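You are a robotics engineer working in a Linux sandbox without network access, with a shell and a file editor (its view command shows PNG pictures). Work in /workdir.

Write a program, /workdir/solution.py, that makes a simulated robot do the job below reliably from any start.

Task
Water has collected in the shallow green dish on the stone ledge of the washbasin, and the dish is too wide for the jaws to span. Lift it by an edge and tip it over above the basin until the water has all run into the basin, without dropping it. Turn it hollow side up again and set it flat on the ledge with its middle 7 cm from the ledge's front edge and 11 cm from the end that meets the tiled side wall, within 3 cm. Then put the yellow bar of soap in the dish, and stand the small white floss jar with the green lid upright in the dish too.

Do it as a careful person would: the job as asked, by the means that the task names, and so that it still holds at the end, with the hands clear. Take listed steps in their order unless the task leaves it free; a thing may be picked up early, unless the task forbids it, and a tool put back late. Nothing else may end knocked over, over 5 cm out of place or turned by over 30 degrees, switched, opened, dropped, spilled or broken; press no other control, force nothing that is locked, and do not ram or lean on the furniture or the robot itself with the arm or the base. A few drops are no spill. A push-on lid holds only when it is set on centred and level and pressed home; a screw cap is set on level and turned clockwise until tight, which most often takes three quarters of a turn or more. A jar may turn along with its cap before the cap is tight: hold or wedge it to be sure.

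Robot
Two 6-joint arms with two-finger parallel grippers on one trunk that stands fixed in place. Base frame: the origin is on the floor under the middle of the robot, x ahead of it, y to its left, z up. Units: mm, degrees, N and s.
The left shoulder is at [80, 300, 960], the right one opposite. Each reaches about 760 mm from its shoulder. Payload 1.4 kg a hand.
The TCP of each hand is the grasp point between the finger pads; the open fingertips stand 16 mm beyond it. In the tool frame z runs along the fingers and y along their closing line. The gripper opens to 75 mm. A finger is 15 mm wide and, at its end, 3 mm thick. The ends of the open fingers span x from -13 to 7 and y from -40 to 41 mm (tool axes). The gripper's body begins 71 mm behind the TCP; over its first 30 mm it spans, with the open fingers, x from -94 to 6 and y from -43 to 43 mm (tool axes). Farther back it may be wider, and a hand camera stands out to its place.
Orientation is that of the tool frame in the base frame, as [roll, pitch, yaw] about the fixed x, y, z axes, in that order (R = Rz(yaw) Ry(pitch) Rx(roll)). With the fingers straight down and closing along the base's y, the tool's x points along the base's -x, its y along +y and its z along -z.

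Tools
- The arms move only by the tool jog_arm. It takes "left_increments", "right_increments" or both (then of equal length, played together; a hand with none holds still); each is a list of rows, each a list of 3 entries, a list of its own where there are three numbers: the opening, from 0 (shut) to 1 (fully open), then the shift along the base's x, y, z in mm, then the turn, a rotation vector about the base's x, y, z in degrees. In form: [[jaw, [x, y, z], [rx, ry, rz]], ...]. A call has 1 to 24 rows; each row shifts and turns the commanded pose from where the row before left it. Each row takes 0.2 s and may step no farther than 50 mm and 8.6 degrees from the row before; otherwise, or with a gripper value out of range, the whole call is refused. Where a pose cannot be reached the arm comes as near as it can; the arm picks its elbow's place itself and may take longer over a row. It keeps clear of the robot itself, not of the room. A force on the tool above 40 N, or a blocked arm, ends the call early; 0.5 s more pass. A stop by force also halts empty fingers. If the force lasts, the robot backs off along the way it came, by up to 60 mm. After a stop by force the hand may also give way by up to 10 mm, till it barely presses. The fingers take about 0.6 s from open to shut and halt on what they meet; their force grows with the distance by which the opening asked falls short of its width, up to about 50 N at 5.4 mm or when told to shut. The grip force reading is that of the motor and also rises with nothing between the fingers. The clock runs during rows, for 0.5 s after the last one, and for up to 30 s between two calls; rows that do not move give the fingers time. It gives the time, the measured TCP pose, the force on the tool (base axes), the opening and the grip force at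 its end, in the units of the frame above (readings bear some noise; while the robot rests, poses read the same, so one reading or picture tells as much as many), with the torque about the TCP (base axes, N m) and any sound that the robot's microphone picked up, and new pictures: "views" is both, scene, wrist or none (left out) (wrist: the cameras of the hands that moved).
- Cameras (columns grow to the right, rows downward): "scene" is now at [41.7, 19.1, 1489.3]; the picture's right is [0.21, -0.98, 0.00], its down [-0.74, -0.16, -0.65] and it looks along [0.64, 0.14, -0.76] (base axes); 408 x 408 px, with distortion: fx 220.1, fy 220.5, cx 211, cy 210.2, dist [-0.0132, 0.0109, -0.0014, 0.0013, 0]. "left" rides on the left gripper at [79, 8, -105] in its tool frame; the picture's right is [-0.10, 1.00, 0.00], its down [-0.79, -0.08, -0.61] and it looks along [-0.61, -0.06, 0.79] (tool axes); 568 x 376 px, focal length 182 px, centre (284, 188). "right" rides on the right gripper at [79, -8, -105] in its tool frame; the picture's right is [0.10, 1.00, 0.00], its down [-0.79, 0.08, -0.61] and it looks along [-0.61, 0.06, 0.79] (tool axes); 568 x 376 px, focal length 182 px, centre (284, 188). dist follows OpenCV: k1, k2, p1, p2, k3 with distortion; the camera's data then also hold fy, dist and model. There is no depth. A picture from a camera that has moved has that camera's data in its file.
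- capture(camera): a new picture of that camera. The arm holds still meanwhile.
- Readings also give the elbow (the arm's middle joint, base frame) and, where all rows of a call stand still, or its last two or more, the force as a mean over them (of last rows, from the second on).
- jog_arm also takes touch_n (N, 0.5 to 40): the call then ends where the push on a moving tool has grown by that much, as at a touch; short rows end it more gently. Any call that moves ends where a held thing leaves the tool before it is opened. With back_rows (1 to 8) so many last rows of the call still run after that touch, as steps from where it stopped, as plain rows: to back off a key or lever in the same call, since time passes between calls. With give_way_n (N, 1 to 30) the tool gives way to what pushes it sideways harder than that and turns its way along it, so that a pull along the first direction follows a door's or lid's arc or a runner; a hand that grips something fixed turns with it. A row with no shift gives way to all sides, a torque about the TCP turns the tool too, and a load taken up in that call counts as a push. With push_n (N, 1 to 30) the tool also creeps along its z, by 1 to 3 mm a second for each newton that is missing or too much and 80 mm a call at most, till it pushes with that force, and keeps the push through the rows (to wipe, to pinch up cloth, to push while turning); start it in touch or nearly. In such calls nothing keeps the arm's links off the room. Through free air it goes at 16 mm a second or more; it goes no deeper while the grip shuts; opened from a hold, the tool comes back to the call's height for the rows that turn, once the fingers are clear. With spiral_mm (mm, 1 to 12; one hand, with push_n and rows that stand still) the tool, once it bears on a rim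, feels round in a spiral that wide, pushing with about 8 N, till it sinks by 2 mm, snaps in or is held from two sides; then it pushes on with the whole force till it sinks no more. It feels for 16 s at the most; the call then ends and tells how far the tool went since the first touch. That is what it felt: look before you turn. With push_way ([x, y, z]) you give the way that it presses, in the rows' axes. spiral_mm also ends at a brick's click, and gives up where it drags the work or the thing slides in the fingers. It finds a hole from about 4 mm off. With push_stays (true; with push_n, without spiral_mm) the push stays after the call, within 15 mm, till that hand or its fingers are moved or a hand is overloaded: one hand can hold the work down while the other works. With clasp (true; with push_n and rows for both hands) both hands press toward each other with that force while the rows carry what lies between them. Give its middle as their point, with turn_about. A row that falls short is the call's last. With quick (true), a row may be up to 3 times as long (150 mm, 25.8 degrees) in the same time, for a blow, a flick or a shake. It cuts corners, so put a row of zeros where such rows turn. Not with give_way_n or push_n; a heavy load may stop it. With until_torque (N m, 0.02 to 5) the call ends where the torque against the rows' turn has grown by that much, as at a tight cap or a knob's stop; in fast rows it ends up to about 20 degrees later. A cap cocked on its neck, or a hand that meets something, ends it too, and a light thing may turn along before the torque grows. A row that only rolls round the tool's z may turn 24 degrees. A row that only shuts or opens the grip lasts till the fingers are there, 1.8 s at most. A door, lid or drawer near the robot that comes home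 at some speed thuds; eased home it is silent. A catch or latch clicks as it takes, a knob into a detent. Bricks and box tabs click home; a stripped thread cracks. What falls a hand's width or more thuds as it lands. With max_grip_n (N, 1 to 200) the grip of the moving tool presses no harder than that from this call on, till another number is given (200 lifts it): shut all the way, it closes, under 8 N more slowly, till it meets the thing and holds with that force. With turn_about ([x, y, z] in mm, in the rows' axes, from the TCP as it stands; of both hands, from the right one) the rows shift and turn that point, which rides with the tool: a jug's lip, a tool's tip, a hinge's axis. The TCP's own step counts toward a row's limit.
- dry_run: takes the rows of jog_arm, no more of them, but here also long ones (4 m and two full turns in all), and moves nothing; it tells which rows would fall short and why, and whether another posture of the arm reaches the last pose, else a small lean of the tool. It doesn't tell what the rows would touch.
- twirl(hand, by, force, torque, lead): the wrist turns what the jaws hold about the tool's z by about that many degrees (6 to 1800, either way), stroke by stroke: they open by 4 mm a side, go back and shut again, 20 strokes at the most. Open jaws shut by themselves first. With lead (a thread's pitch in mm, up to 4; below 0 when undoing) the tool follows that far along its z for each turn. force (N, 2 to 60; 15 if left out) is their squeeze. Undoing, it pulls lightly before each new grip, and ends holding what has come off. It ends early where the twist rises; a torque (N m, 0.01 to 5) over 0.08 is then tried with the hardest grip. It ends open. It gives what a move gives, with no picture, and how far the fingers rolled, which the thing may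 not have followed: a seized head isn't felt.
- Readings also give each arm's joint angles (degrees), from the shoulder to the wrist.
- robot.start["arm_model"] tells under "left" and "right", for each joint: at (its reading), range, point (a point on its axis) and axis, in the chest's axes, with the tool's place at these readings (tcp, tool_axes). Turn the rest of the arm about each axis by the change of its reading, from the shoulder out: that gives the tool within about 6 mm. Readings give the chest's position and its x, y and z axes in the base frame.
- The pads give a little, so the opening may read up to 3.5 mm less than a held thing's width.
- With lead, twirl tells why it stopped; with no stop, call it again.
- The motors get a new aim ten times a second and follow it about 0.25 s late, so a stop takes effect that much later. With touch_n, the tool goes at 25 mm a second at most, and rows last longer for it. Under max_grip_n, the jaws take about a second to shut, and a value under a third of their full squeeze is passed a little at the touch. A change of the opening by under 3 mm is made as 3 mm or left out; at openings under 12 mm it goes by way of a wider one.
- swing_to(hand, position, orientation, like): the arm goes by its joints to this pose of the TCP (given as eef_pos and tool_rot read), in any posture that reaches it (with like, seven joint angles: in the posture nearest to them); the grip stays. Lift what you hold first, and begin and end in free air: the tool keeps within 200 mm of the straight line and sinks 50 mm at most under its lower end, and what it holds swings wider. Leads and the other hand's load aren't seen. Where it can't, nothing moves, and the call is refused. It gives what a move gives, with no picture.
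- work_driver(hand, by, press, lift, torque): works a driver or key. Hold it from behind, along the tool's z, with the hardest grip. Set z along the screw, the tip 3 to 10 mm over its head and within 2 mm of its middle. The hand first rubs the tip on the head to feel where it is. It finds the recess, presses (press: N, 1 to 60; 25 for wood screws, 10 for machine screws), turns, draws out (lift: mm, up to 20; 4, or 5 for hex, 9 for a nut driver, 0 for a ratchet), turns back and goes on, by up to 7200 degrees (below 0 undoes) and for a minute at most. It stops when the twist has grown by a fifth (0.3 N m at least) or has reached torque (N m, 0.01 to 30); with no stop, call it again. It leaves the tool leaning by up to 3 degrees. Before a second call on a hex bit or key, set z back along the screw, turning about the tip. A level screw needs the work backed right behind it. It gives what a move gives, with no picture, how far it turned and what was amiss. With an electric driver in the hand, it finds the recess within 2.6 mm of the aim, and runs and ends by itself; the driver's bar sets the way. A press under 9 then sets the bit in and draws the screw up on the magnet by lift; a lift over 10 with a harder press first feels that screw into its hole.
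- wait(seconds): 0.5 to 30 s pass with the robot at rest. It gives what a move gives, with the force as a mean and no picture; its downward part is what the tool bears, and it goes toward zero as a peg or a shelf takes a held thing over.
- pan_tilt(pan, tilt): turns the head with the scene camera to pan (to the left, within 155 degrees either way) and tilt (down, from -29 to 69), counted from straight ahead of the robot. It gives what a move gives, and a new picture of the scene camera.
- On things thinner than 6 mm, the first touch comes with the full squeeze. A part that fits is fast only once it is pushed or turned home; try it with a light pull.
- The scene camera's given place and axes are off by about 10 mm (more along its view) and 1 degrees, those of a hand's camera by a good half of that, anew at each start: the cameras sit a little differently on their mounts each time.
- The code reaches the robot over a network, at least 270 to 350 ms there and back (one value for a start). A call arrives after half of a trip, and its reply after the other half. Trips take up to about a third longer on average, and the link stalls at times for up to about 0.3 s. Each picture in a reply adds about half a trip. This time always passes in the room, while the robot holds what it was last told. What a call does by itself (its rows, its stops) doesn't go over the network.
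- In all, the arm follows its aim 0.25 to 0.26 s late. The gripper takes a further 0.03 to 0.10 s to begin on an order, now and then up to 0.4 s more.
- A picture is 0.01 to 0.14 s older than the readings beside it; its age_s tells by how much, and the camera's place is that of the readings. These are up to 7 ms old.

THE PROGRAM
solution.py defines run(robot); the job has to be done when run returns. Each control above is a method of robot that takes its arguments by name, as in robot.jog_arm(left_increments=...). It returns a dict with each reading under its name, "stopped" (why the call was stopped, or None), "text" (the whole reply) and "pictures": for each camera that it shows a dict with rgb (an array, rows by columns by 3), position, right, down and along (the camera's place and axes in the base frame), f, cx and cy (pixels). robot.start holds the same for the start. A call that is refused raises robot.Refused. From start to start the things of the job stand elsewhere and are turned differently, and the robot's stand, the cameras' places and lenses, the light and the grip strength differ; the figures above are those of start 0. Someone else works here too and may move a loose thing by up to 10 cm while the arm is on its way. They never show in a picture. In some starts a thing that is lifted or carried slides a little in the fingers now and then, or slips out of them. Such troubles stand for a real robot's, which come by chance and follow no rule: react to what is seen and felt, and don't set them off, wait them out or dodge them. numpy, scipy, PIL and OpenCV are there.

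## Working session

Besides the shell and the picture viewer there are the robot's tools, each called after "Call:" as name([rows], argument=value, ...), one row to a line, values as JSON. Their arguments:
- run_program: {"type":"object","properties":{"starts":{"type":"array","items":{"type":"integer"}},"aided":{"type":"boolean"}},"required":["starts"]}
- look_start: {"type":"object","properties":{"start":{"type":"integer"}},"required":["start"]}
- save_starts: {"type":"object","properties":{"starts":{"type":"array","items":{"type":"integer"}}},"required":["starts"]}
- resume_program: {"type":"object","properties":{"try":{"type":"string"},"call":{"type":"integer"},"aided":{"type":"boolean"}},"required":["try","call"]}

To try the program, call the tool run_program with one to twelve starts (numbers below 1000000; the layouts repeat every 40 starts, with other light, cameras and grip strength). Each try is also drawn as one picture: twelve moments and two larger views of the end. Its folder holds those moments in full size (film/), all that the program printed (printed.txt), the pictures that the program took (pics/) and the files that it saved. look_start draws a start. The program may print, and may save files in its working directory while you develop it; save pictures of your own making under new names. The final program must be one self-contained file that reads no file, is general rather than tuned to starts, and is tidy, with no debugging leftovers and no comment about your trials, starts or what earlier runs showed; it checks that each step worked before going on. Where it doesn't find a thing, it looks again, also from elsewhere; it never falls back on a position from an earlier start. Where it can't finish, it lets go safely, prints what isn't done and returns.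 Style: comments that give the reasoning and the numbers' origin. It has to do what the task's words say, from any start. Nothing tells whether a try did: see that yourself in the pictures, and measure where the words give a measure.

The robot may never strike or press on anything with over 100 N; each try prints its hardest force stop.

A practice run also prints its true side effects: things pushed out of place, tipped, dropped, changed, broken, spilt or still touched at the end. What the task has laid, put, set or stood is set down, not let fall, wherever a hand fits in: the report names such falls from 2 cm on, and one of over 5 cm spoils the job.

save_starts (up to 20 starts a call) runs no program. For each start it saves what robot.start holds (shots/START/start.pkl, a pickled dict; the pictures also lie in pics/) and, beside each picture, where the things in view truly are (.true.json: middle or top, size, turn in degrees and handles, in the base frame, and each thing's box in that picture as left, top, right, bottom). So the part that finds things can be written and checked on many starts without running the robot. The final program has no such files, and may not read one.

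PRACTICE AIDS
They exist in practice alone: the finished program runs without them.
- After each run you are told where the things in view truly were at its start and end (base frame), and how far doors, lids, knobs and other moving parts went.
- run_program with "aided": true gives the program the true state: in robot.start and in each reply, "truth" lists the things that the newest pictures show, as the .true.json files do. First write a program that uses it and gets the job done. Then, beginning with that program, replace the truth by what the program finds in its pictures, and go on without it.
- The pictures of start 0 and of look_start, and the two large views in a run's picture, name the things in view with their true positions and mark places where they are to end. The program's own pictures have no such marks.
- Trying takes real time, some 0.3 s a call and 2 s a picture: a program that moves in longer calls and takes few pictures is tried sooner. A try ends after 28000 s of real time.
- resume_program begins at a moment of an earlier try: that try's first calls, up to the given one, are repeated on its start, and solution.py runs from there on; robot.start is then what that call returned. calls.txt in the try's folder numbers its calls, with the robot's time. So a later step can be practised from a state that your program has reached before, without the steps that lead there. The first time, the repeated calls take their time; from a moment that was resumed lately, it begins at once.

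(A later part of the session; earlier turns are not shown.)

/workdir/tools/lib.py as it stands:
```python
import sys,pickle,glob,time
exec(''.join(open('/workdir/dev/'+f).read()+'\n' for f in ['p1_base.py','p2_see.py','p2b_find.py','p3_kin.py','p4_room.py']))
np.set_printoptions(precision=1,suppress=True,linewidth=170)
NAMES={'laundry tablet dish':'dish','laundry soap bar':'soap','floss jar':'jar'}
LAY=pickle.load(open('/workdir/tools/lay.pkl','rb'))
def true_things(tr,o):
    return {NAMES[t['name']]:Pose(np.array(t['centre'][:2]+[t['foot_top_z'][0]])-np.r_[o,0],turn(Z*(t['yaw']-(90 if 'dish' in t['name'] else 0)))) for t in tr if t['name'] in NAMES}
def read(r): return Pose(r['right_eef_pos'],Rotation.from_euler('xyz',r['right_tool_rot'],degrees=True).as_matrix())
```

View /workdir/runs/021_start555025/film.png

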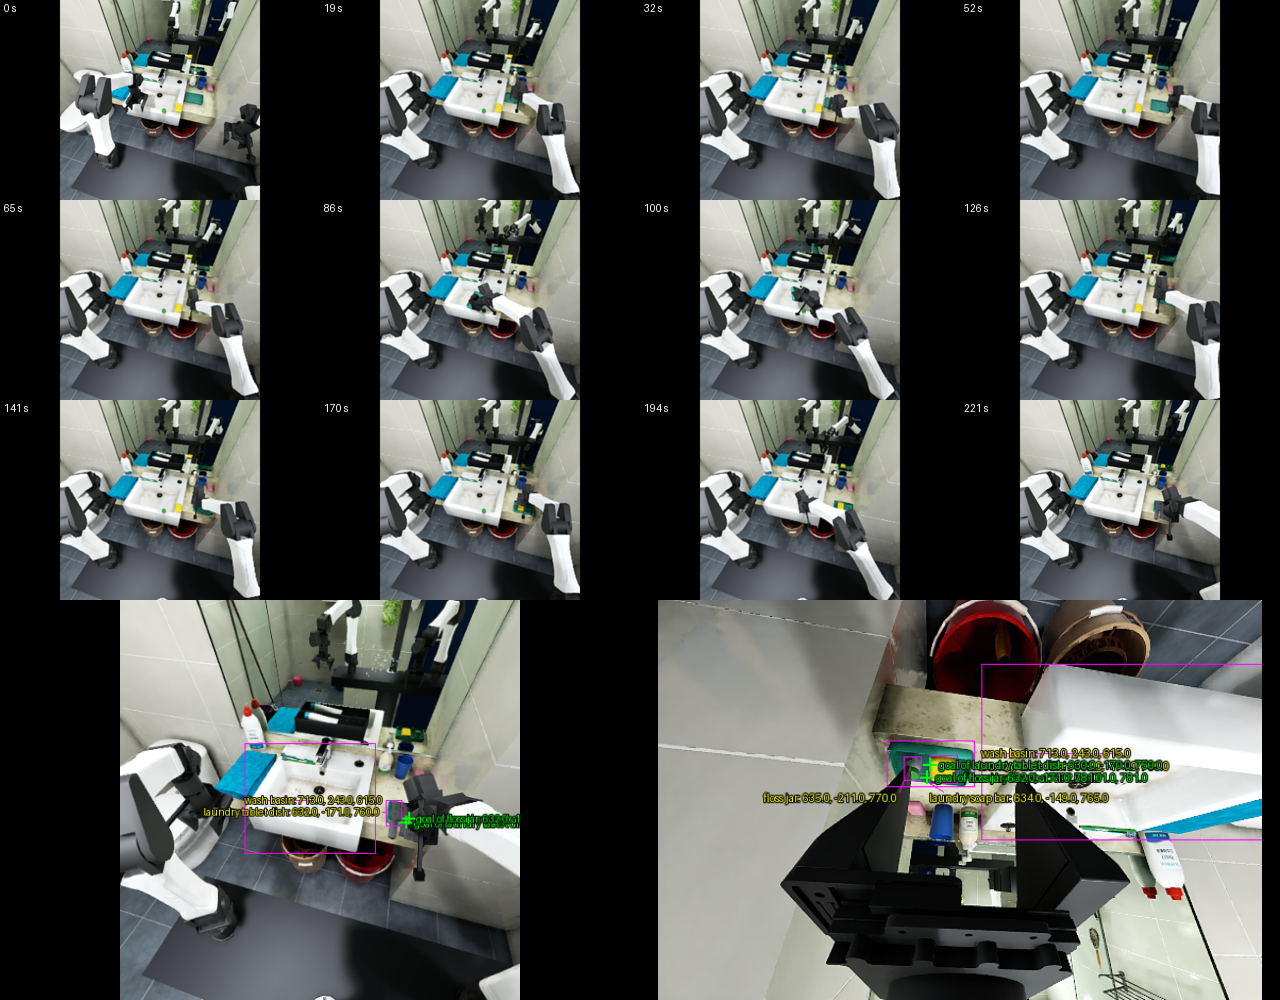

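```bash
cd /workdir/tools; grep -v ' went ' ../runs/021_start999016/notes.txt | cut -c1-230 | sed -n 1,45p; echo ......; grep -v ' went ' ../runs/021_start999016/notes.txt | grep -E '^\[(6[0-9]|7[0-9]|8[0-9])\]' | grep -E 'soap|spot|down|off' | cut -c1-260
```

```text
[7] mount [-2.5 -2.3  2.4] 0.10 (([-28.  -2.   0.] 0.65) ([-25.  13.   0.] 0.70) ([-22.  -2.   0.] 0.61))
[7] dish (748.00 [146.8 158.8 742.3] 0.20 0.95 [1.  0.3 0.8 0.  0.  0.5])
[7] soap (800.00 [108.9 313.8 795.6] 6.49 1.00 [2.2 1.1 1.5 0.  0.  0.9])
[7] jar (800.00 [-84.8 403.5 796. ] -0.00 1.00 [1.2 2.7 2.1 0.  0.  0. ])
[7] room [1. 4. 0.] 0.72
[7] look [-68.1 153.6 915.7] bend [   0.2    0.     0.7    2.1   -0.5   -2.3  546.  -278.1] {dish: ([144.3 153.9 747.5] 0.20 0.95), soap: ([106.3 308.9 800.7] 6.49 1.00), jar: ([-87.3 398.6 801.1] -0.00 1.00)}
[7] dish (748.00 [143.9 149.8 750.5] 0.08 0.98 [1.6 0.7 1.2 0.  0.  0.5])
[7] soap None
[7] jar (800.00 [-84.4 397.5 800.2] -0.00 1.00 [0.5 1.4 0.8 0.  0.  0. ])
[7] room [ 2. -3.  0.] 0.65
[7] look [-69.5 155.2 915.2] bend [   0.4   -0.3    1.3    1.9   -0.5   -2.2  545.3 -279. ] {dish: ([142.6 151.5 749.8] 0.09 0.98), jar: ([-85.7 399.2 799.7] 0.01 1.00)}
[7] travel None 15 88.11
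[9] dish (748.00 [144.3 152.5 746.9] -0.14 1.00 [0.8 0.4 0.7 0.  0.  0.4])
[9] soap (800.00 [107.  306.5 799.9] 5.53 1.00 [1.5 1.  1.  0.  0.  0.9])
[9] jar None
[9] room [ 1. -1.  0.] 0.52
[9] look [-29.5 150.2 905.6] bend [   0.4   -0.4    1.4    2.    -0.5   -2.2  545.  -279.3] {dish: ([144.  152.9 747.3] -0.13 1.00), soap: ([106.8 306.9 800.3] 5.53 1.00)}
[9] STEP pouring the water out
[9] choose dish (9.91 [-16.   78.5  20.6] 52.00 -0.00 23.66)
[9] travel None -0.95 0.05
[11] dish (748.00 [143.7 158.3 745.3] 0.22 0.92 [0.2 0.2 0.1 0.  0.  0.2])
[11] soap (800.00 [106.6 314.5 797.6] 5.43 0.72 [0.4 0.4 0.1 0.  0.  0.8])
[11] jar None
[11] look [128.1 231.4 812.7] bend [   0.3   -0.9    2.5    1.9   -0.6   -2.4  543.1 -281.6] {dish: ([145.  158.7 747.8] 0.21 0.92), soap: ([107.9 314.9 800. ] 5.42 0.72)}
[12] off [-1.9 -1.2  1.8] [-0.4  0.3  0.1]
[13] dish (748.00 [140.9 158.7 748.6] -0.12 0.83 [0.7 0.6 0.1 0.  0.  0.9])
[13] soap None
[13] jar None
[13] look [126.6 236.  770.1] bend [   0.3   -0.7    2.1    2.    -0.6   -2.4  543.7 -281. ] {dish: ([140.7 158.7 748.2] -0.11 0.83)}
[14] grip 2.40
[16] hold dish [-0.7 -0.6  0.1] [ 0.3 -0.   0.1] 0.79 2.40
[16] travel None -3.57 -2.47
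[18] hold dish [-1.6 -1.  -0.1] [ 0.4  0.1 -0.1] 0.90 2.40
[18] pour 85 24 27.92 [889.  863.5 847.6 828.1 805.  805.  805.  805. ]
[18] travel None 25 28.00
[21] hold dish [-0.8 -0.5 -0.5] [ 0.3 -0.   0.2] 0.86 2.40
[21] pour 85 24 28.26 [889.  863.5 847.6 828.1 805.  805.  805.  805. ]
[28] hold dish [-1.  -1.2  0.3] [-0.1 -0.   0.2] 0.86 2.20
[28] tipped 114.04
[28] pour 85 24 27.39 [889.  863.5 847.6 828.1 805.  805.  805.  805. ]
[31] hold dish [-0.8 -0.5 -0.3] [ 0.2 -0.1  0.2] 0.87 2.20
[31] travel None 25 29.61
[32] travel None 25 30.00
[34] hold dish [-0.5 -0.8 -0.2] [0.2 0.  0.3] 0.84 2.20
[36] off [-0.3  0.2  1. ] [-0.2  0.4  0.1]
......
[63] soap (751.00 [ 85.2 132.5 747.9] -3.77 0.99 [1.4 0.2 1.1 0.  0.  0.6])
[63] look [-27.4 150.2 909.7] bend [   0.2   -0.4    1.4    2.1   -0.6   -2.4  545.4 -280.2] {dish: ([ 78.8 112.3 747.7] 0.17 0.85), soap: ([ 85.3 131.2 748.3] -3.80 0.99)}
[65] soap None
[67] soap (751.00 [ 97.3 120.8 748.8] -4.15 0.79 [2.9 1.7 1.  0.  0.  1.2])
[67] look [-87.9 401.7 862.3] bend [   0.2   -0.2    1.5    2.2   -0.3   -2.5  545.3 -279.9] {dish: ([ 72.3 112.9 750.2] -0.06 0.55), soap: ([ 97.  120.7 747.8] -4.16 0.79), jar: ([-89.2 400.7 800.2] -0.00 0.93)}
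[69] off [-1.1 -1.  -2.7] [-0.4  0.3 -0.1]
[70] soap None
[73] spot [-20. -44.   3.] -8.00 1.73
[76] soap (751.00 [109.  136.3 741.3] -4.97 0.73 [0.8 0.4 0.5 0.  0.  0.7])
[76] look [ 51.9  70.7 812.3] bend [   0.3   -0.3    1.2    2.2   -0.5   -2.4  545.4 -279.7] {dish: ([ 80.1 110.2 747.3] -0.09 0.77), soap: ([109.7 136.4 742.9] -4.96 0.73)}
[77] spot [  0. -36.   3.] -8.00 10.35
[79] off [-1.1 -0.4  0.5] [-0.1  0.2  0. ]
[80] down [ 0.5 -0.   1.7]
[84] soap (751.00 [ 96.5 134.8 749.3] -4.18 0.83 [1.3 0.3 1.2 0.  0.  0.8])
[84] look [-27.2 150.6 908.3] bend [   0.2   -0.3    1.2    2.2   -0.5   -2.4  545.6 -279.7] {dish: ([ 79.1 111.1 747.9] 0.12 0.87), soap: ([ 96.1 134.4 749.3] -4.19 0.83), jar: ([ 87.8  72.1 745.1] -8.06 0.93)}
[84] STEP putting the soap in the dish
[86] soap (751.00 [ 88.3 135.3 748. ] -4.91 0.96 [1.3 0.2 1.  0.  0.  0.6])
[86] look [-29.1 151.5 906.3] bend [   0.1   -0.3    1.2    2.2   -0.5   -2.4  545.9 -279.6] {dish: ([ 79.1 111.1 747.9] 0.08 0.84), soap: ([ 88.1 135.  748.1] -4.92 0.96), jar: ([ 87.4  72.  745.6] -8.06 0.96)}
[88] soap (751.00 [ 88.2 132.3 748.2] -5.22 0.88 [1.3 0.2 1.  0.  0.  0.6])
[88] look [-31.1 149.2 904.6] bend [   0.2   -0.4    1.3    2.2   -0.5   -2.4  545.9 -279.7] {dish: ([ 78.9 108.8 748.1] 0.05 0.84), soap: ([ 88.  132.9 748.1] -5.20 0.88), jar: ([ 89.   69.6 744. ] -8.05 1.00)}
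```

```bash
cd /workdir/tools; grep -E '^\[(4[5-9]|5[0-9]|6[0-9])\]' ../runs/021_start777021/notes.txt | grep -v -E '\] (dish|jar|room) '| cut -c1-230
```

```text
[45] soap (800.00 [ 51.6 309.1 800. ] -13.52 1.00 [0.8 0.7 0.7 0.  0.  0.7])
[45] look [-52.7 270.4 925. ] bend [   0.3    0.6   -1.4   -1.1    0.6    1.5  571.8 -226.7] {dish: ([ 75.1 113.6 747.7] 0.03 0.81), soap: ([ 51.7 309.  800.2] -13.52 1.00), jar: ([-84.3 402.1 800. ] 0.02 1.00)}
[45] choose soap (-0.80 [-20.   -5.3  19.4] 50.00 30.00 18.01)
[45] travel None 15 25.81
[46] went [-0.2  2.   2.6] [ 0.2 -0.  -0.1]
[47] soap (800.00 [ 51.1 308.1 801.4] -13.73 1.00 [0.4 0.3 0.2 0.  0.  0.4])
[47] look [ 22.6 310.6 863.6] bend [   0.3    0.8   -1.5   -1.1    0.6    1.6  572.  -226.1] {soap: ([ 50.7 308.  800.3] -13.73 1.00)}
[50] off [ 0.1 -0.2 -7.8] [0.  0.  0.1]
[51] soap (800.00 [ 53.1 306.7 801. ] -13.64 0.86 [0.6 0.5 0.1 0.  0.  1.1])
[51] look [ 29.9 307.1 811.1] bend [   0.3    0.9   -1.7   -1.     0.6    1.5  572.5 -226.4] {soap: ([ 52.8 306.6 800.4] -13.64 0.86)}
[51] swing 3.74 16.67
[54] went [ 0.9 -1.  -1.1] [ 0.   0.2 -0.1]
[55] soap (800.00 [ 55.4 302.  800.7] -8.23 0.94 [0.5 0.1 0.2 0.  0.  0.4])
[55] look [ 22.9 302.9 855.1] bend [   0.3    0.9   -1.7   -1.1    0.6    1.5  572.4 -226.3] {soap: ([ 55.4 302.  800.3] -8.23 0.94)}
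[55] choose soap (4.94 [-22.4  -2.2  19.4] 50.00 15.00 8.94)
[55] travel None 15 21.19
[56] went [-0.1  0.2  1.1] [-0.3  0.4 -0.1]
[57] soap (800.00 [ 55.6 301.5 799.6] -8.73 0.99 [0.5 0.2 0.2 0.  0.  0.4])
[57] look [ 23.1 303.2 863.3] bend [   0.3    0.9   -1.7   -1.1    0.6    1.6  572.4 -226.3] {soap: ([ 55.6 301.6 799.9] -8.73 0.99)}
[58] off [-3.1 -0.7 -1. ] [-0.7  0.7  0.1]
[59] soap (800.00 [ 56.9 299.2 800.1] -8.96 0.89 [0.6 0.2 0.1 0.  0.  0.5])
[59] look [ 29.8 302.1 818. ] bend [   0.3    0.9   -1.6   -1.     0.6    1.5  572.4 -226.3] {dish: ([ 74.7 110.4 747.6] -0.16 0.57), soap: ([ 56.9 299.2 800. ] -8.96 0.89)}
[60] grip 53.00
[61] went [-0.3 -0.5 -1.2] [ 0.   0.2 -0. ]
[62] hold soap [ 4.2 -0.1 -0.3] [ 0.6 -0.  -0. ] 0.95 53.00
[62] spot [ 5. 28.  3.] -0.00 6.68
[62] travel 0 16.97 17.97
[63] went [ 0.3  1.2 -1.7] [-0.2  0.1  0.2]
[64] look [ 48.4 140.7 811.6] bend [   0.4    0.8   -1.6   -0.9    0.5    1.5  572.2 -226.2] {dish: ([ 74.9 112.2 747.7] 0.53 0.86)}
[65] hold soap [ 3.4 -0.1 -0.2] [ 0.2  0.  -0. ] 0.93 53.00
[65] spot [ 5. 28.  3.] -0.00 6.80
[67] off [-0.2 -0.5  1. ] [-0.1  0.2  0.2]
[69] down [2.2 0.6 0.3]
```

```bash
cd /workdir/tools; ls ../runs | grep -E '^0(17|18|21)_' | sed 's/.*start//' | awk '{print $1%40}' | sort -n | uniq | tr '\n' ' '; echo; python - <<'P'
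from lib import *
for k in range(40):
    l=LAY[k]; print(k, {n:(l[n][0].round().astype(int).tolist(), round(l[n][1])) for n in ('dish','soap','jar')}, l.get('corner'))
P
```

```text
1 2 3 4 6 7 10 11 13 14 16 17 18 19 20 21 22 23 24 25 26 27 28 29 30 31 32 33 37 38 
0 {'dish': ([113, 129], 90), 'soap': ([70, 305], 0), 'jar': ([-70, 306], -160)} None
1 {'dish': ([112, 100], 90), 'soap': ([70, 305], 0), 'jar': ([-50, 309], -41)} None
2 {'dish': ([68, 177], 90), 'soap': ([123, 309], -176), 'jar': ([-9, 314], 46)} None
3 {'dish': ([60, 89], 90), 'soap': ([70, 305], 0), 'jar': ([-48, 309], 106)} None
4 {'dish': ([113, 144], 90), 'soap': ([70, 305], 0), 'jar': ([-5, 316], -64)} None
5 {'dish': ([189, 150], 90), 'soap': ([70, 305], 0), 'jar': ([-77, 387], 10)} None
6 {'dish': ([113, 162], 90), 'soap': ([41, 304], -6), 'jar': ([-72, 356], -90)} None
7 {'dish': ([159, 178], 90), 'soap': ([70, 305], 0), 'jar': ([-69, 311], 156)} None
8 {'dish': ([116, 89], 90), 'soap': ([70, 305], 0), 'jar': ([-43, 299], 31)} None
9 {'dish': ([47, 103], 90), 'soap': ([161, 309], -11), 'jar': ([-18, 316], -36)} None
10 {'dish': ([164, 107], 90), 'soap': ([70, 305], 0), 'jar': ([-53, 298], 90)} None
11 {'dish': ([160, 141], 90), 'soap': ([70, 305], 0), 'jar': ([-84, 302], -75)} None
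12 {'dish': ([149, 100], 90), 'soap': ([70, 305], 0), 'jar': ([-54, 314], 172)} None
13 {'dish': ([171, 118], 90), 'soap': ([70, 305], 0), 'jar': ([-86, 377], 172)} None
14 {'dish': ([134, 126], 90), 'soap': ([70, 305], 0), 'jar': ([-73, 360], 171)} None
15 {'dish': ([96, 199], 90), 'soap': ([70, 305], 0), 'jar': ([-60, 314], -16)} None
16 {'dish': ([144, 152], 90), 'soap': ([108, 308], 6), 'jar': ([-87, 399], -1)} None
17 {'dish': ([80, 175], 90), 'soap': ([86, 308], -13), 'jar': ([-42, 301], 34)} None
18 {'dish': ([76, 151], 90), 'soap': ([70, 305], 0), 'jar': ([-5, 301], 36)} None
19 {'dish': ([146, 85], 90), 'soap': ([129, 307], 176), 'jar': ([-76, 355], -104)} None
20 {'dish': ([107, 86], 90), 'soap': ([70, 305], 0), 'jar': ([-74, 324], 19)} None
21 {'dish': ([61, 145], 90), 'soap': ([53, 307], 166), 'jar': ([-82, 399], -159)} None
22 {'dish': ([89, 93], 90), 'soap': ([67, 312], -174), 'jar': ([-79, 379], -161)} None
23 {'dish': ([95, 120], 90), 'soap': ([70, 305], 0), 'jar': ([-9, 296], 3)} None
24 {'dish': ([106, 85], 90), 'soap': ([104, 305], 5), 'jar': ([-14, 303], -55)} None
25 {'dish': ([158, 194], 90), 'soap': ([-23, 309], -172), 'jar': ([-87, 410], 0)} None
26 {'dish': ([124, 190], 90), 'soap': ([70, 305], 0), 'jar': ([-81, 330], 37)} None
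27 {'dish': ([134, 156], 90), 'soap': ([70, 305], 0), 'jar': ([-48, 315], 134)} None
28 {'dish': ([109, 110], 90), 'soap': ([88, 307], 171), 'jar': ([-43, 309], -49)} None
29 {'dish': ([103, 191], 90), 'soap': ([70, 305], 0), 'jar': ([-63, 309], -14)} None
30 {'dish': ([148, 100], 90), 'soap': ([8, 309], 10), 'jar': ([-79, 325], 74)} None
31 {'dish': ([70, 160], 90), 'soap': ([70, 305], 0), 'jar': ([-83, 317], 129)} None
32 {'dish': ([163, 161], 90), 'soap': ([92, 314], 3), 'jar': ([-67, 295], 97)} None
33 {'dish': ([104, 129], 90), 'soap': ([133, 312], 178), 'jar': ([-76, 340], 108)} None
34 {'dish': ([84, 96], 90), 'soap': ([-25, 310], -2), 'jar': ([-74, 376], -161)} None
35 {'dish': ([113, 173], 90), 'soap': ([70, 305], 0), 'jar': ([-80, 345], 138)} None
36 {'dish': ([183, 163], 90), 'soap': ([70, 305], 0), 'jar': ([-75, 358], 47)} None
37 {'dish': ([173, 84], 90), 'soap': ([62, 314], -2), 'jar': ([-82, 299], -9)} None
38 {'dish': ([115, 184], 90), 'soap': ([134, 305], -178), 'jar': ([-11, 298], 155)} None
39 {'dish': ([98, 156], 90), 'soap': ([70, 305], 0), 'jar': ([-59, 303], -165)} None
```

Call:
run_program(starts=[120,165,208,249,292,335,394,435,476,519,558,593])

```text
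start 120: the program ran to its end; ended at 175 s after 88 calls; force stops 0; side effects: none; picture: runs/022_start120/film.png
truly, at the start (base frame, mm): laundry tablet dish middle [673.0, -151.0, 760.0], turned 90.0 degrees; wash basin middle [713.0, 243.0, 615.0], turned 0.0 degrees; vanity ledge top [750.0, -140.0, 748.0], turned 0.0 degrees; laundry soap bar middle [630.0, 25.0, 813.0], turned 0.0 degrees; floss jar middle [490.0, 26.0, 818.0], turned -160.0 degrees; toothbrush middle [802.0, 365.0, 809.0], turned 92.0 degrees; basin tap lever middle [826.0, 243.0, 898.0], turned to -0.0 degrees (shut 0.0, open 28.0); toothbrush middle [822.0, 385.0, 809.0], turned 86.0 degrees; teal hand towel middle [698.0, 603.0, 766.0], its own corners [[543.0, 515.0, 747.0], [558.0, 515.0, 762.0], [561.0, 489.0, 754.0], [543.0, 521.0, 781.0]], 28% lying open
truly, at the end (base frame, mm): laundry tablet dish middle [638.0, -172.0, 760.0], turned 90.0 degrees; wash basin middle [713.0, 243.0, 615.0], turned 0.0 degrees; vanity ledge top [750.0, -140.0, 748.0], turned 0.0 degrees; laundry soap bar middle [640.0, -147.0, 765.0], turned -1.0 degrees; floss jar middle [641.0, -213.0, 770.0], turned 177.0 degrees
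truly, parts that move: basin tap lever turns from 0 (shut) to 28 (open) degrees: -0 at the start, -0 to -0 on the way, -0 at the end; hand wash pump slides from 0 (shut) to 13 (open) mm: -0 at the start, -0 to -0 on the way, -0 at the end
Done.

start 165: the program ran to its end; ended at 203 s after 100 calls; force stops 0; side effects: none; picture: runs/022_start165/film.png
truly, at the start (base frame, mm): laundry tablet dish middle [749.0, -130.0, 760.0], turned 90.0 degrees; wash basin middle [713.0, 243.0, 615.0], turned 0.0 degrees; vanity ledge top [750.0, -140.0, 748.0], turned 0.0 degrees; laundry soap bar middle [630.0, 25.0, 813.0], turned 0.0 degrees; floss jar middle [483.0, 107.0, 818.0], turned 10.0 degrees; toothbrush middle [802.0, 365.0, 809.0], turned 92.0 degrees; basin tap lever middle [826.0, 243.0, 898.0], turned to -0.0 degrees (shut 0.0, open 28.0); teal hand towel middle [698.0, 603.0, 766.0], its own corners [[543.0, 515.0, 747.0], [558.0, 515.0, 762.0], [561.0, 489.0, 754.0], [543.0, 521.0, 781.0]], 28% lying open; toothbrush middle [822.0, 385.0, 809.0], turned 86.0 degrees
truly, at the end (base frame, mm): laundry tablet dish middle [635.0, -174.0, 760.0], turned 90.0 degrees; wash basin middle [713.0, 243.0, 615.0], turned 0.0 degrees; vanity ledge top [750.0, -140.0, 748.0], turned 0.0 degrees; laundry soap bar middle [636.0, -152.0, 765.0], turned -4.0 degrees; floss jar middle [640.0, -214.0, 770.0], turned -5.0 degrees
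truly, parts that move: basin tap lever turns from 0 (shut) to 28 (open) degrees: -0 at the start, -0 to -0 on the way, -0 at the end; hand wash pump slides from 0 (shut) to 13 (open) mm: -0 at the start, -0 to -0 on the way, -0 at the end
Done.

start 208: the program ran to its end; ended at 170 s after 85 calls; force stops 0; side effects: none; picture: runs/022_start208/film.png
truly, at the start (base frame, mm): laundry tablet dish middle [676.0, -141.0, 760.0], turned 90.0 degrees; wash basin middle [713.0, 293.0, 615.0], turned 0.0 degrees; vanity ledge top [750.0, -90.0, 748.0], turned 0.0 degrees; laundry soap bar middle [630.0, 75.0, 813.0], turned 0.0 degrees; floss jar middle [517.0, 69.0, 818.0], turned 31.0 degrees; basin tap lever middle [826.0, 293.0, 898.0], turned to -0.0 degrees (shut 0.0, open 28.0); toothbrush middle [802.0, 415.0, 809.0], turned 92.0 degrees
truly, at the end (base frame, mm): laundry tablet dish middle [634.0, -116.0, 760.0], turned 90.0 degrees; wash basin middle [713.0, 293.0, 615.0], turned 0.0 degrees; vanity ledge top [750.0, -90.0, 748.0], turned 0.0 degrees; laundry soap bar middle [641.0, -91.0, 765.0], turned -4.0 degrees; floss jar middle [616.0, -154.0, 770.0], turned 16.0 degrees
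truly, parts that move: basin tap lever turns from 0 (shut) to 28 (open) degrees: -0 at the start, -0 to -0 on the way, -0 at the end; hand wash pump slides from 0 (shut) to 13 (open) mm: -0 at the start, -0 to -0 on the way, -0 at the end
Done.

start 249: the program ran to its end; ended at 170 s after 83 calls; force stops 0; side effects: none; picture: runs/022_start249/film.png
truly, at the start (base frame, mm): laundry tablet dish middle [607.0, -177.0, 760.0], turned 90.0 degrees; wash basin middle [713.0, 243.0, 615.0], turned 0.0 degrees; vanity ledge top [750.0, -140.0, 748.0], turned 0.0 degrees; laundry soap bar middle [721.0, 29.0, 813.0], turned -11.0 degrees; floss jar middle [542.0, 36.0, 818.0], turned -36.0 degrees; toothbrush middle [802.0, 365.0, 809.0], turned 92.0 degrees; basin tap lever middle [826.0, 243.0, 898.0], turned to -0.0 degrees (shut 0.0, open 28.0); toothbrush middle [822.0, 385.0, 809.0], turned 86.0 degrees; teal hand towel middle [698.0, 603.0, 766.0], its own corners [[543.0, 515.0, 747.0], [558.0, 515.0, 762.0], [561.0, 489.0, 754.0], [543.0, 521.0, 781.0]], 28% lying open
truly, at the end (base frame, mm): laundry tablet dish middle [634.0, -170.0, 760.0], turned 89.0 degrees; wash basin middle [713.0, 243.0, 615.0], turned 0.0 degrees; vanity ledge top [750.0, -140.0, 748.0], turned 0.0 degrees; laundry soap bar middle [721.0, 29.0, 813.0], turned -11.0 degrees; floss jar middle [542.0, 36.0, 818.0], turned -36.0 degrees
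truly, parts that move: basin tap lever turns from 0 (shut) to 28 (open) degrees: -0 at the start, -0 to -0 on the way, -0 at the end; hand wash pump slides from 0 (shut) to 13 (open) mm: -0 at the start, -0 to -0 on the way, -0 at the end
putting the soap in the dish: the soap can't be reached
putting the soap in the dish: the soap can't be reached
putting the soap in the dish: the soap can't be reached
putting the soap in the dish: the soap can't be reached
putting the soap in the dish: the soap can't be reached
putting the soap in the dish: the soap can't be reached
Not done: putting the soap in the dish; standing the jar in the dish.

start 292: the program ran to its end; ended at 171 s after 83 calls; force stops 0; side effects: none; picture: runs/022_start292/film.png
truly, at the start (base frame, mm): laundry tablet dish middle [709.0, -180.0, 760.0], turned 90.0 degrees; wash basin middle [713.0, 243.0, 615.0], turned 0.0 degrees; vanity ledge top [750.0, -140.0, 748.0], turned 0.0 degrees; laundry soap bar middle [630.0, 25.0, 813.0], turned 0.0 degrees; floss jar middle [506.0, 34.0, 818.0], turned 172.0 degrees; toothbrush middle [802.0, 365.0, 809.0], turned 92.0 degrees; basin tap lever middle [826.0, 243.0, 898.0], turned to -0.0 degrees (shut 0.0, open 28.0); toothbrush middle [822.0, 385.0, 809.0], turned 86.0 degrees; teal hand towel middle [698.0, 603.0, 766.0], its own corners [[543.0, 515.0, 747.0], [558.0, 515.0, 762.0], [561.0, 489.0, 754.0], [543.0, 521.0, 781.0]], 28% lying open
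truly, at the end (base frame, mm): laundry tablet dish middle [637.0, -170.0, 760.0], turned 89.0 degrees; wash basin middle [713.0, 243.0, 615.0], turned 0.0 degrees; vanity ledge top [750.0, -140.0, 748.0], turned 0.0 degrees; laundry soap bar middle [637.0, -148.0, 765.0], turned -5.0 degrees; floss jar middle [636.0, -211.0, 770.0], turned 156.0 degrees
truly, parts that move: basin tap lever turns from 0 (shut) to 28 (open) degrees: -0 at the start, -0 to -0 on the way, -0 at the end; hand wash pump slides from 0 (shut) to 13 (open) mm: -0 at the start, -0 to -0 on the way, -0 at the end
Done.

start 335: the program ran to its end; ended at 193 s after 95 calls; force stops 0; side effects: none; picture: runs/022_start335/film.png
truly, at the start (base frame, mm): laundry tablet dish middle [656.0, -31.0, 760.0], turned 90.0 degrees; wash basin middle [713.0, 293.0, 615.0], turned 0.0 degrees; vanity ledge top [750.0, -90.0, 748.0], turned 0.0 degrees; laundry soap bar middle [630.0, 75.0, 813.0], turned 0.0 degrees; floss jar middle [500.0, 84.0, 818.0], turned -16.0 degrees; basin tap lever middle [826.0, 293.0, 898.0], turned to -0.0 degrees (shut 0.0, open 28.0); toothbrush middle [802.0, 415.0, 809.0], turned 92.0 degrees
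truly, at the end (base frame, mm): laundry tablet dish middle [637.0, -120.0, 760.0], turned 89.0 degrees; wash basin middle [713.0, 293.0, 615.0], turned 0.0 degrees; vanity ledge top [750.0, -90.0, 748.0], turned 0.0 degrees; laundry soap bar middle [639.0, -103.0, 765.0], turned -4.0 degrees; floss jar middle [618.0, -160.0, 770.0], turned -31.0 degrees
truly, parts that move: basin tap lever turns from 0 (shut) to 28 (open) degrees: -0 at the start, -0 to -0 on the way, -0 at the end; hand wash pump slides from 0 (shut) to 13 (open) mm: -0 at the start, -0 to -0 on the way, -0 at the end
Done.

start 394: the program ran to its end; ended at 174 s after 84 calls; force stops 0; side effects: none; picture: runs/022_start394/film.png
truly, at the start (base frame, mm): laundry tablet dish middle [644.0, -184.0, 760.0], turned 90.0 degrees; wash basin middle [713.0, 243.0, 615.0], turned 0.0 degrees; vanity ledge top [750.0, -140.0, 748.0], turned 0.0 degrees; laundry soap bar middle [535.0, 30.0, 813.0], turned -2.0 degrees; floss jar middle [486.0, 96.0, 818.0], turned -161.0 degrees; toothbrush middle [802.0, 365.0, 809.0], turned 92.0 degrees; basin tap lever middle [826.0, 243.0, 898.0], turned to -0.0 degrees (shut 0.0, open 28.0); toothbrush middle [822.0, 385.0, 809.0], turned 86.0 degrees; teal hand towel middle [698.0, 603.0, 766.0], its own corners [[543.0, 515.0, 747.0], [558.0, 515.0, 762.0], [561.0, 489.0, 754.0], [543.0, 521.0, 781.0]], 28% lying open
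truly, at the end (base frame, mm): laundry tablet dish middle [636.0, -169.0, 760.0], turned 90.0 degrees; wash basin middle [713.0, 243.0, 615.0], turned 0.0 degrees; vanity ledge top [750.0, -140.0, 748.0], turned 0.0 degrees; laundry soap bar middle [639.0, -144.0, 765.0], turned -1.0 degrees; floss jar middle [639.0, -203.0, 770.0], turned -176.0 degrees
truly, parts that move: basin tap lever turns from 0 (shut) to 28 (open) degrees: -0 at the start, -0 to -0 on the way, -0 at the end; hand wash pump slides from 0 (shut) to 13 (open) mm: -0 at the start, -0 to -0 on the way, -0 at the end
Done.

start 435: the program ran to its end; ended at 611 s after 339 calls; force stops 0; side effects: none; picture: runs/022_start435/film.png
truly, at the start (base frame, mm): laundry tablet dish middle [723.0, -107.0, 760.0], turned 90.0 degrees; wash basin middle [763.0, 243.0, 615.0], turned 0.0 degrees; vanity ledge top [800.0, -140.0, 748.0], turned 0.0 degrees; laundry soap bar middle [680.0, 25.0, 813.0], turned 0.0 degrees; floss jar middle [530.0, 65.0, 818.0], turned 138.0 degrees
truly, at the end (base frame, mm): laundry tablet dish middle [665.0, -112.0, 760.0], turned 90.0 degrees; wash basin middle [763.0, 243.0, 615.0], turned 0.0 degrees; vanity ledge top [800.0, -140.0, 748.0], turned 0.0 degrees; laundry soap bar middle [680.0, 25.0, 813.0], turned 0.0 degrees; floss jar middle [530.0, 65.0, 818.0], turned 138.0 degrees
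truly, parts that move: hand wash pump slides from 0 (shut) to 13 (open) mm: -0 at the start, -0 to -0 on the way, -0 at the end; basin tap lever turns from 0 (shut) to 28 (open) degrees: -0 at the start, -0 to -0 on the way, -0 at the end
pouring the water out: the dish's edge can't be reached
pouring the water out: the dish's edge can't be reached
pouring the water out: the dish's edge can't be reached
pouring the water out: the dish's edge can't be reached
pouring the water out: the dish's edge can't be reached
pouring the water out: the dish's edge can't be reached
Not done: pouring the water out; setting the dish in its place; putting the soap in the dish; standing the jar in the dish.

start 476: the program ran to its end; ended at 219 s after 105 calls; force stops 0; side effects: none; picture: runs/022_start476/film.png
truly, at the start (base frame, mm): laundry tablet dish middle [743.0, -117.0, 760.0], turned 90.0 degrees; wash basin middle [713.0, 243.0, 615.0], turned 0.0 degrees; vanity ledge top [750.0, -140.0, 748.0], turned 0.0 degrees; laundry soap bar middle [630.0, 25.0, 813.0], turned 0.0 degrees; floss jar middle [485.0, 78.0, 818.0], turned 47.0 degrees; toothbrush middle [802.0, 365.0, 809.0], turned 92.0 degrees; basin tap lever middle [826.0, 243.0, 898.0], turned to -0.0 degrees (shut 0.0, open 28.0); toothbrush middle [822.0, 385.0, 809.0], turned 86.0 degrees; teal hand towel middle [698.0, 603.0, 766.0], its own corners [[543.0, 515.0, 747.0], [558.0, 515.0, 762.0], [561.0, 489.0, 754.0], [543.0, 521.0, 781.0]], 28% lying open
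truly, at the end (base frame, mm): laundry tablet dish middle [635.0, -173.0, 760.0], turned 90.0 degrees; wash basin middle [713.0, 243.0, 615.0], turned 0.0 degrees; vanity ledge top [750.0, -140.0, 748.0], turned 0.0 degrees; laundry soap bar middle [636.0, -154.0, 765.0], turned -1.0 degrees; floss jar middle [637.0, -213.0, 770.0], turned 32.0 degrees
truly, parts that move: basin tap lever turns from 0 (shut) to 28 (open) degrees: -0 at the start, -0 to -0 on the way, -0 at the end; hand wash pump slides from 0 (shut) to 13 (open) mm: -0 at the start, -0 to -0 on the way, -0 at the end
Done.

start 519: the program ran to its end; ended at 180 s after 89 calls; force stops 0; side effects: none; picture: runs/022_start519/film.png
truly, at the start (base frame, mm): laundry tablet dish middle [658.0, -74.0, 760.0], turned 90.0 degrees; wash basin middle [713.0, 293.0, 615.0], turned 0.0 degrees; vanity ledge top [750.0, -90.0, 748.0], turned 0.0 degrees; laundry soap bar middle [630.0, 75.0, 813.0], turned 0.0 degrees; floss jar middle [501.0, 73.0, 818.0], turned -165.0 degrees; basin tap lever middle [826.0, 293.0, 898.0], turned to -0.0 degrees (shut 0.0, open 28.0); toothbrush middle [802.0, 415.0, 809.0], turned 92.0 degrees
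truly, at the end (base frame, mm): laundry tablet dish middle [638.0, -117.0, 760.0], turned 89.0 degrees; wash basin middle [713.0, 293.0, 615.0], turned 0.0 degrees; vanity ledge top [750.0, -90.0, 748.0], turned 0.0 degrees; laundry soap bar middle [641.0, -100.0, 765.0], turned 1.0 degrees; floss jar middle [641.0, -164.0, 770.0], turned 171.0 degrees
truly, parts that move: basin tap lever turns from 0 (shut) to 28 (open) degrees: -0 at the start, -0 to -0 on the way, -0 at the end; hand wash pump slides from 0 (shut) to 13 (open) mm: -0 at the start, -0 to -0 on the way, -0 at the end
Done.

start 558: the program ran to its end; ended at 194 s after 95 calls; force stops 0; side effects: none; picture: runs/022_start558/film.png
truly, at the start (base frame, mm): laundry tablet dish middle [675.0, -46.0, 760.0], turned 90.0 degrees; wash basin middle [713.0, 293.0, 615.0], turned 0.0 degrees; vanity ledge top [750.0, -90.0, 748.0], turned 0.0 degrees; laundry soap bar middle [694.0, 75.0, 813.0], turned -178.0 degrees; floss jar middle [549.0, 68.0, 818.0], turned 155.0 degrees; basin tap lever middle [826.0, 293.0, 898.0], turned to -0.0 degrees (shut 0.0, open 28.0); toothbrush middle [802.0, 415.0, 809.0], turned 92.0 degrees
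truly, at the end (base frame, mm): laundry tablet dish middle [635.0, -119.0, 760.0], turned 89.0 degrees; wash basin middle [713.0, 293.0, 615.0], turned 0.0 degrees; vanity ledge top [750.0, -90.0, 748.0], turned 0.0 degrees; laundry soap bar middle [641.0, -93.0, 765.0], turned 175.0 degrees; floss jar middle [617.0, -155.0, 770.0], turned 140.0 degrees
truly, parts that move: basin tap lever turns from 0 (shut) to 28 (open) degrees: -0 at the start, -0 to -0 on the way, -0 at the end; hand wash pump slides from 0 (shut) to 13 (open) mm: -0 at the start, -0 to -0 on the way, -0 at the end
Done.

start 593: the program ran to its end; ended at 173 s after 83 calls; force stops 0; side effects: none; picture: runs/022_start593/film.png
truly, at the start (base frame, mm): laundry tablet dish middle [664.0, -201.0, 760.0], turned 90.0 degrees; wash basin middle [713.0, 193.0, 615.0], turned 0.0 degrees; vanity ledge top [750.0, -190.0, 748.0], turned 0.0 degrees; laundry soap bar middle [693.0, -18.0, 813.0], turned 178.0 degrees; floss jar middle [484.0, 10.0, 818.0], turned 108.0 degrees; teal hand towel middle [698.0, 553.0, 766.0], its own corners [[543.0, 465.0, 747.0], [558.0, 465.0, 762.0], [561.0, 439.0, 754.0], [543.0, 471.0, 781.0]], 28% lying open; toothbrush middle [802.0, 315.0, 809.0], turned 92.0 degrees; toothbrush middle [822.0, 335.0, 809.0], turned 86.0 degrees; basin tap lever middle [826.0, 193.0, 898.0], turned to -0.0 degrees (shut 0.0, open 28.0)
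truly, at the end (base frame, mm): laundry tablet dish middle [634.0, -221.0, 760.0], turned 90.0 degrees; wash basin middle [713.0, 193.0, 615.0], turned 0.0 degrees; vanity ledge top [750.0, -190.0, 748.0], turned 0.0 degrees; laundry soap bar middle [633.0, -198.0, 765.0], turned 174.0 degrees; floss jar middle [612.0, -259.0, 770.0], turned 92.0 degrees
truly, parts that move: basin tap lever turns from 0 (shut) to 28 (open) degrees: -0 at the start, -0 to -0 on the way, -0 at the end; hand wash pump slides from 0 (shut) to 13 (open) mm: -0 at the start, -0 to -0 on the way, -0 at the end
Done.
```

```bash
cd /workdir/tools; echo 435; grep -v -E '\] (went|dish|jar|soap|room) ' ../runs/022_start435/notes.txt | cut -c1-200 | sed -n 1,48p
```

```text
435
[7] mount [3.  4.9 5.7] 0.14 (([46.  6.  0.] 0.71) ([48.  6.  0.] 0.80) ([48.  4.  0.] 0.74))
[7] look [-122.5  157.8  924.5] bend [  -0.1   -0.    -0.3   -1.1   -1.3    0.1  617.  -272. ] {dish: ([113.  169.3 748.8] 0.11 0.99), soap: ([ 74.6 304.1 798.1] -0.09 0.98)}
[7] look [-122.6  158.9  924.4] bend [   0.1   -0.1   -0.2   -1.2   -1.3    0.1  616.1 -271.9] {dish: ([113.7 167.5 748.7] -0.32 0.98), soap: ([ 71.9 299.9 800.2] -2.16 0.56), jar: ([-77.9 342.7 799.4
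[7] travel None 15 88.12
[9] look [-39.1 152.5 906.7] bend [   0.6   -0.2    0.2   -1.3   -1.1    0.5  614.1 -270.8] {dish: ([114.1 171.1 748.3] 0.07 1.00), soap: ([ 71.9 304.8 799.9] -0.26 1.00), jar: ([-79.5 345.1 800.2] 0.
[9] STEP pouring the water out
[9] choose dish None
[9] choose dish (3.21 [-32.1 -10.   25.1] 52.00 -0.00 28.04)
[9] travel None 15 39.03
[11] look [ 81.7 159.4 815.5] bend [   0.4   -0.1    0.1   -0.9   -1.2    0.4  614.6 -272.1] {dish: ([112.3 173.6 747.9] -0.25 0.90), soap: ([ 70.5 307.2 800.3] -2.56 0.95)}
[13] off [-0.5 -0.4  1. ] [-0.   0.1  0. ]
[14] look [ 79.7 163.2 774.1] bend [   0.3   -0.2    0.2   -0.9   -1.2    0.3  614.8 -272.8] {dish: ([109.8 175.8 747.9] -3.31 0.62)}
[17] drag 12 [ 62.  171.1 748. ] [ 1.   0.8 10.2]
[18] travel None 15 48.45
[20] look [-35.3 149.9 903.8] bend [   0.4   -0.2    0.2   -1.2   -1.2    0.3  614.7 -273.2] {dish: ([ 81.  172.4 747.7] 2.82 0.97), soap: ([ 71.1 306.  800. ] -0.26 1.00), jar: ([-79.8 346.5 800.1] 0
[20] choose dish None
[20] choose dish (3.91 [-34.5 -10.   25.7] 48.00 -0.00 50.28)
[20] travel None 15 37.48
[22] look [ 46.  157.9 813.4] bend [   0.3    0.    -0.1   -1.    -1.3    0.1  615.7 -273.6] {dish: ([ 79.  173.3 748.1] 2.47 0.96), soap: ([ 69.4 306.2 800.3] -0.96 0.97)}
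[24] off [0.7 0.1 1. ] [ 0.3 -0.4 -0.2]
[25] look [ 45.9 161.9 774.9] bend [   0.3    0.    -0.1   -1.1   -1.3    0.1  615.8 -273.8] {dish: ([ 77.4 176.6 747.9] 2.46 0.78)}
[27] drag 12 [ 62.  172.4 748. ] [1.1 0.9 5.5]
[28] travel None 15 43.54
[30] look [-39.1 149.8 904. ] bend [   0.3    0.    -0.3   -1.2   -1.3    0.1  616.1 -274.2] {dish: ([ 71.9 170.1 748. ] -0.86 0.96), soap: ([ 70.9 306.7 799.9] -0.18 1.00), jar: ([-79.9 347.3 799.5] 
[30] choose dish None
[30] choose dish (4.03 [-38.3 -10.   26.6] 40.00 -0.00 31.68)
[30] travel None 15 33.91
[32] look [ 32.4 160.2 816.1] bend [   0.3    0.2   -0.5   -1.    -1.3    0.   616.4 -274.1] {dish: ([ 71.2 170.8 748.2] -1.04 0.95), soap: ([ 69.9 307.3 800.1] -0.58 0.84)}
[34] off [-0.4  0.2  0.2] [ 0.1 -0.  -0.1]
[35] look [ 32.  161.6 774.7] bend [   0.3    0.3   -0.5   -0.9   -1.3    0.   616.4 -274.1] {dish: ([ 68.9 172.8 747.8] -0.41 0.90), soap: ([ 69.1 310.5 800.4] -2.80 0.94)}
[37] drag 10 [ 62.  170.1 748. ] [0.9 0.4 3.2]
[38] travel None 15 39.02
[40] look [-37.5 150.  906.1] bend [   0.3    0.3   -0.7   -0.9   -1.3    0.   616.5 -274.1] {dish: ([ 65.5 169.  748.2] -1.17 0.98), soap: ([ 70.9 307.  799.7] -0.14 1.00), jar: ([-80.3 347.2 799.6] 
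[40] choose dish None
[40] choose dish (4.03 [-38.3 -10.   26.6] 40.00 -0.00 37.26)
[40] travel None 15 33.91
[42] look [ 25.1 160.2 815.9] bend [   0.3    0.4   -0.8   -0.9   -1.4    0.1  616.7 -274. ] {dish: ([ 64.3 172.3 748.3] -1.27 0.95), soap: ([ 68.5 309.6 800. ] 0.57 0.93)}
[44] off [-2.  -0.4 -2. ] [-0.   0.4 -0.2]
[45] look [ 23.8 162.4 773. ] bend [   0.2    0.3   -0.7   -0.9   -1.3    0.1  616.6 -274.3] {dish: ([ 63.4 172.4 747.6] -0.93 0.89), soap: ([ 69.9 311.4 800.3] -2.11 0.93)}
[47] drag 4 [ 62. 169. 748.] [-0.1  0.1  0.2]
[48] travel None 15 34.33
[50] look [-37.3 149.7 907.6] bend [   0.3    0.3   -0.7   -1.    -1.3    0.1  616.6 -274.5] {dish: ([ 62.6 169.7 748. ] -0.86 0.96), soap: ([ 70.7 306.8 799.9] -0.12 1.00), jar: ([-80.3 346.7 800.1] 
[50] choose dish None
[50] choose dish (4.03 [-38.3 -10.   26.6] 40.00 -0.00 40.11)
[50] travel None 15 33.91
[52] look [ 25.8 160.5 820. ] bend [   0.3    0.4   -0.7   -0.9   -1.3    0.1  616.6 -274.5] {dish: ([ 60.7 172.7 748.1] -0.54 0.94), soap: ([ 68.4 309.9 800. ] 0.60 0.91)}
[54] off [-0.6  0.7  0.6] [ 0.  -0.2  0.2]
[55] look [ 21.6 163.3 775.3] bend [   0.2    0.3   -0.7   -0.8   -1.3    0.1  616.6 -274.8] {dish: ([ 59.9 171.8 747.8] -0.38 0.79), soap: ([ 69.6 310.3 800.2] -2.53 0.92)}
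```

```bash
cd /workdir/tools; echo 249; grep -v -E '\] (went|dish|jar|soap|room) ' ../runs/022_start249/notes.txt | cut -c1-230 | grep -E '^\[(3[5-9]|4[0-9]|5[0-2])\]'; cat lib.py; python t_mv.py 022 | grep -v -E '^(435|249)'
```

```text
249
[35] hold dish [-0.9 -0.9  0.1] [-0.  -0.1  0.1] 0.87 2.10
[37] off [-2.4 -0.9 -1.6] [0.1 0.4 0. ]
[38] down [ 0.8  0.5 -0.1]
[40] travel None 15 44.17
[42] look [-28.9 150.5 906.9] bend [   0.2    0.8   -1.8    0.3   -0.3    1.1  566.1 -275.3] {dish: ([ 75.5 108.9 748.1] -0.55 0.99), soap: ([166.4 311.2 799.2] -12.32 0.80), jar: ([-16.3 318.1 800.1] 0.04 0.90)}
[42] wet (0.76 0.71)
[42] STEP putting the soap in the dish
[42] travel None 15 74.15
[44] look [-31.6 269.7 925.1] bend [   0.1    0.7   -1.8    0.3   -0.2    1.2  566.2 -275.7] {dish: ([ 74.4 110.4 748.1] -0.57 0.59), soap: ([164.  312.8 799.8] -9.59 1.00), jar: ([-17.4 320.  799.4] 0.04 1.00)}
[44] choose soap None
[44] SETBACK putting the soap in the dish the soap can't be reached
[47] travel None 15 88.11
[49] look [-30.4 149.8 906.9] bend [   0.2    0.7   -1.7    0.2   -0.3    1.2  566.2 -276. ] {dish: ([ 75.5 108.4 748.5] -0.67 0.97), soap: ([167.3 310.8 799.2] -12.17 0.76), jar: ([-15.8 318.  800.1] 0.05 0.87)}
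[49] wet (0.76 0.71)
[49] STEP putting the soap in the dish
[49] travel None 15 74.33
[51] look [-30.1 269.  925.3] bend [   0.2    0.6   -1.7    0.2   -0.2    1.2  566.1 -276.1] {dish: ([ 73.8 111.1 748.5] -0.51 0.64), soap: ([164.7 313.8 799.4] -10.12 1.00), jar: ([-17.8 320.4 799.5] 0.06 1.00)}
[51] choose soap None
[51] SETBACK putting the soap in the dish the soap can't be reached
import sys,pickle,glob,time
exec(''.join(open('/workdir/dev/'+f).read()+'\n' for f in ['p1_base.py','p2_see.py','p2b_find.py','p3_kin.py','p4_room.py']))
np.set_printoptions(precision=1,suppress=True,linewidth=170)
NAMES={'laundry tablet dish':'dish','laundry soap bar':'soap','floss jar':'jar'}
LAY=pickle.load(open('/workdir/tools/lay.pkl','rb'))
def true_things(tr,o):
    return {NAMES[t['name']]:Pose(np.array(t['centre'][:2]+[t['foot_top_z'][0]])-np.r_[o,0],turn(Z*(t['yaw']-(90 if 'dish' in t['name'] else 0)))) for t in tr if t['name'] in NAMES}
def read(r): return Pose(r['right_eef_pos'],Rotation.from_euler('xyz',r['right_tool_rot'],degrees=True).as_matrix())
120 20:dish[-5.  -0.9 -0.6][ 0.2 -0.2 -0.3]0.90
165 soap@81[ 17. -13.  -2.] soap@90[-18.  12.   2.] 30:dish[-7.7 -0.7 -0.9][ 0.3 -0.2 -0.3]0.85 21:travel3.31 30:travel-1.97
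208 19:dish[-5.5 -0.9 -0.3][-0.  -0.1  0.1]0.89 36:off[-4.9 -1.5  0.8]
292
335 60:off[-1.7 -1.5 -5. ]
394 soap@75[16. 14. -7.] soap@83[-21.  -7.   5.] 19:dish[-4.4 -1.1 -0.1][ 0.1 -0.2  0.5]0.89 22:dish[-5.  -1.1 -0.2][ 0.2 -0.2  0.4]0.93
476
519 58:soap[ 5.2 -0.7  0.1][ 0.5  0.  -0. ]0.94 9:travel-4.90 17:travel-0.57 51:off[-1.9 -1.9 -5.1]
558
593 17:dish[ 6.3 -0.9 -0.2][ 0.4 -0.2  0.1]0.85
```

```bash
cd /workdir/tools; python - <<'P'
from lib import *
import re
print(LAY[0].keys(), LAY[0])
rows=[]
for run in sorted(glob.glob('/workdir/runs/01[5-8]*')+glob.glob('/workdir/runs/02[12]*')):
    s=int(run.split('start')[1]); txt=open(run+'/notes.txt').read()
    b=re.findall(r'bend \[([^\]]*)\]',txt); m=re.findall(r'mount \[([^\]]*)\]',txt)
    if len(b)<10: continue
    rows.append((s,np.array(b[min(len(b)-1,14)].split(),float),np.array(m[-1].split(),float)))
pickle.dump(rows,open('cal.pkl','wb'))
B=np.array([r[1] for r in rows]); M=np.array([r[2] for r in rows])
print(len(rows), B[:,:6].mean(0), B[:,:6].std(0), M.mean(0), M.std(0))
print(sorted({(r[0]%40, int(r[1][6])) for r in rows if r[1][6]>590}))
P
ls ../shots | wc -l; ls ../shots/9
```

```text
dict_keys(['o', 'dish', 'soap', 'jar']) {'o': array([ 560., -280.]), 'dish': (array([113., 129.]), 90.0), 'soap': (array([ 70., 305.]), 0.0), 'jar': (array([-70., 306.]), -160.0)}
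40
pics
start.pklTraceback (most recent call last):
  File "<stdin>", line 6, in <module>
FileNotFoundError: [Errno 2] No such file or directory: '/workdir/runs/015_start46/notes.txt'
```

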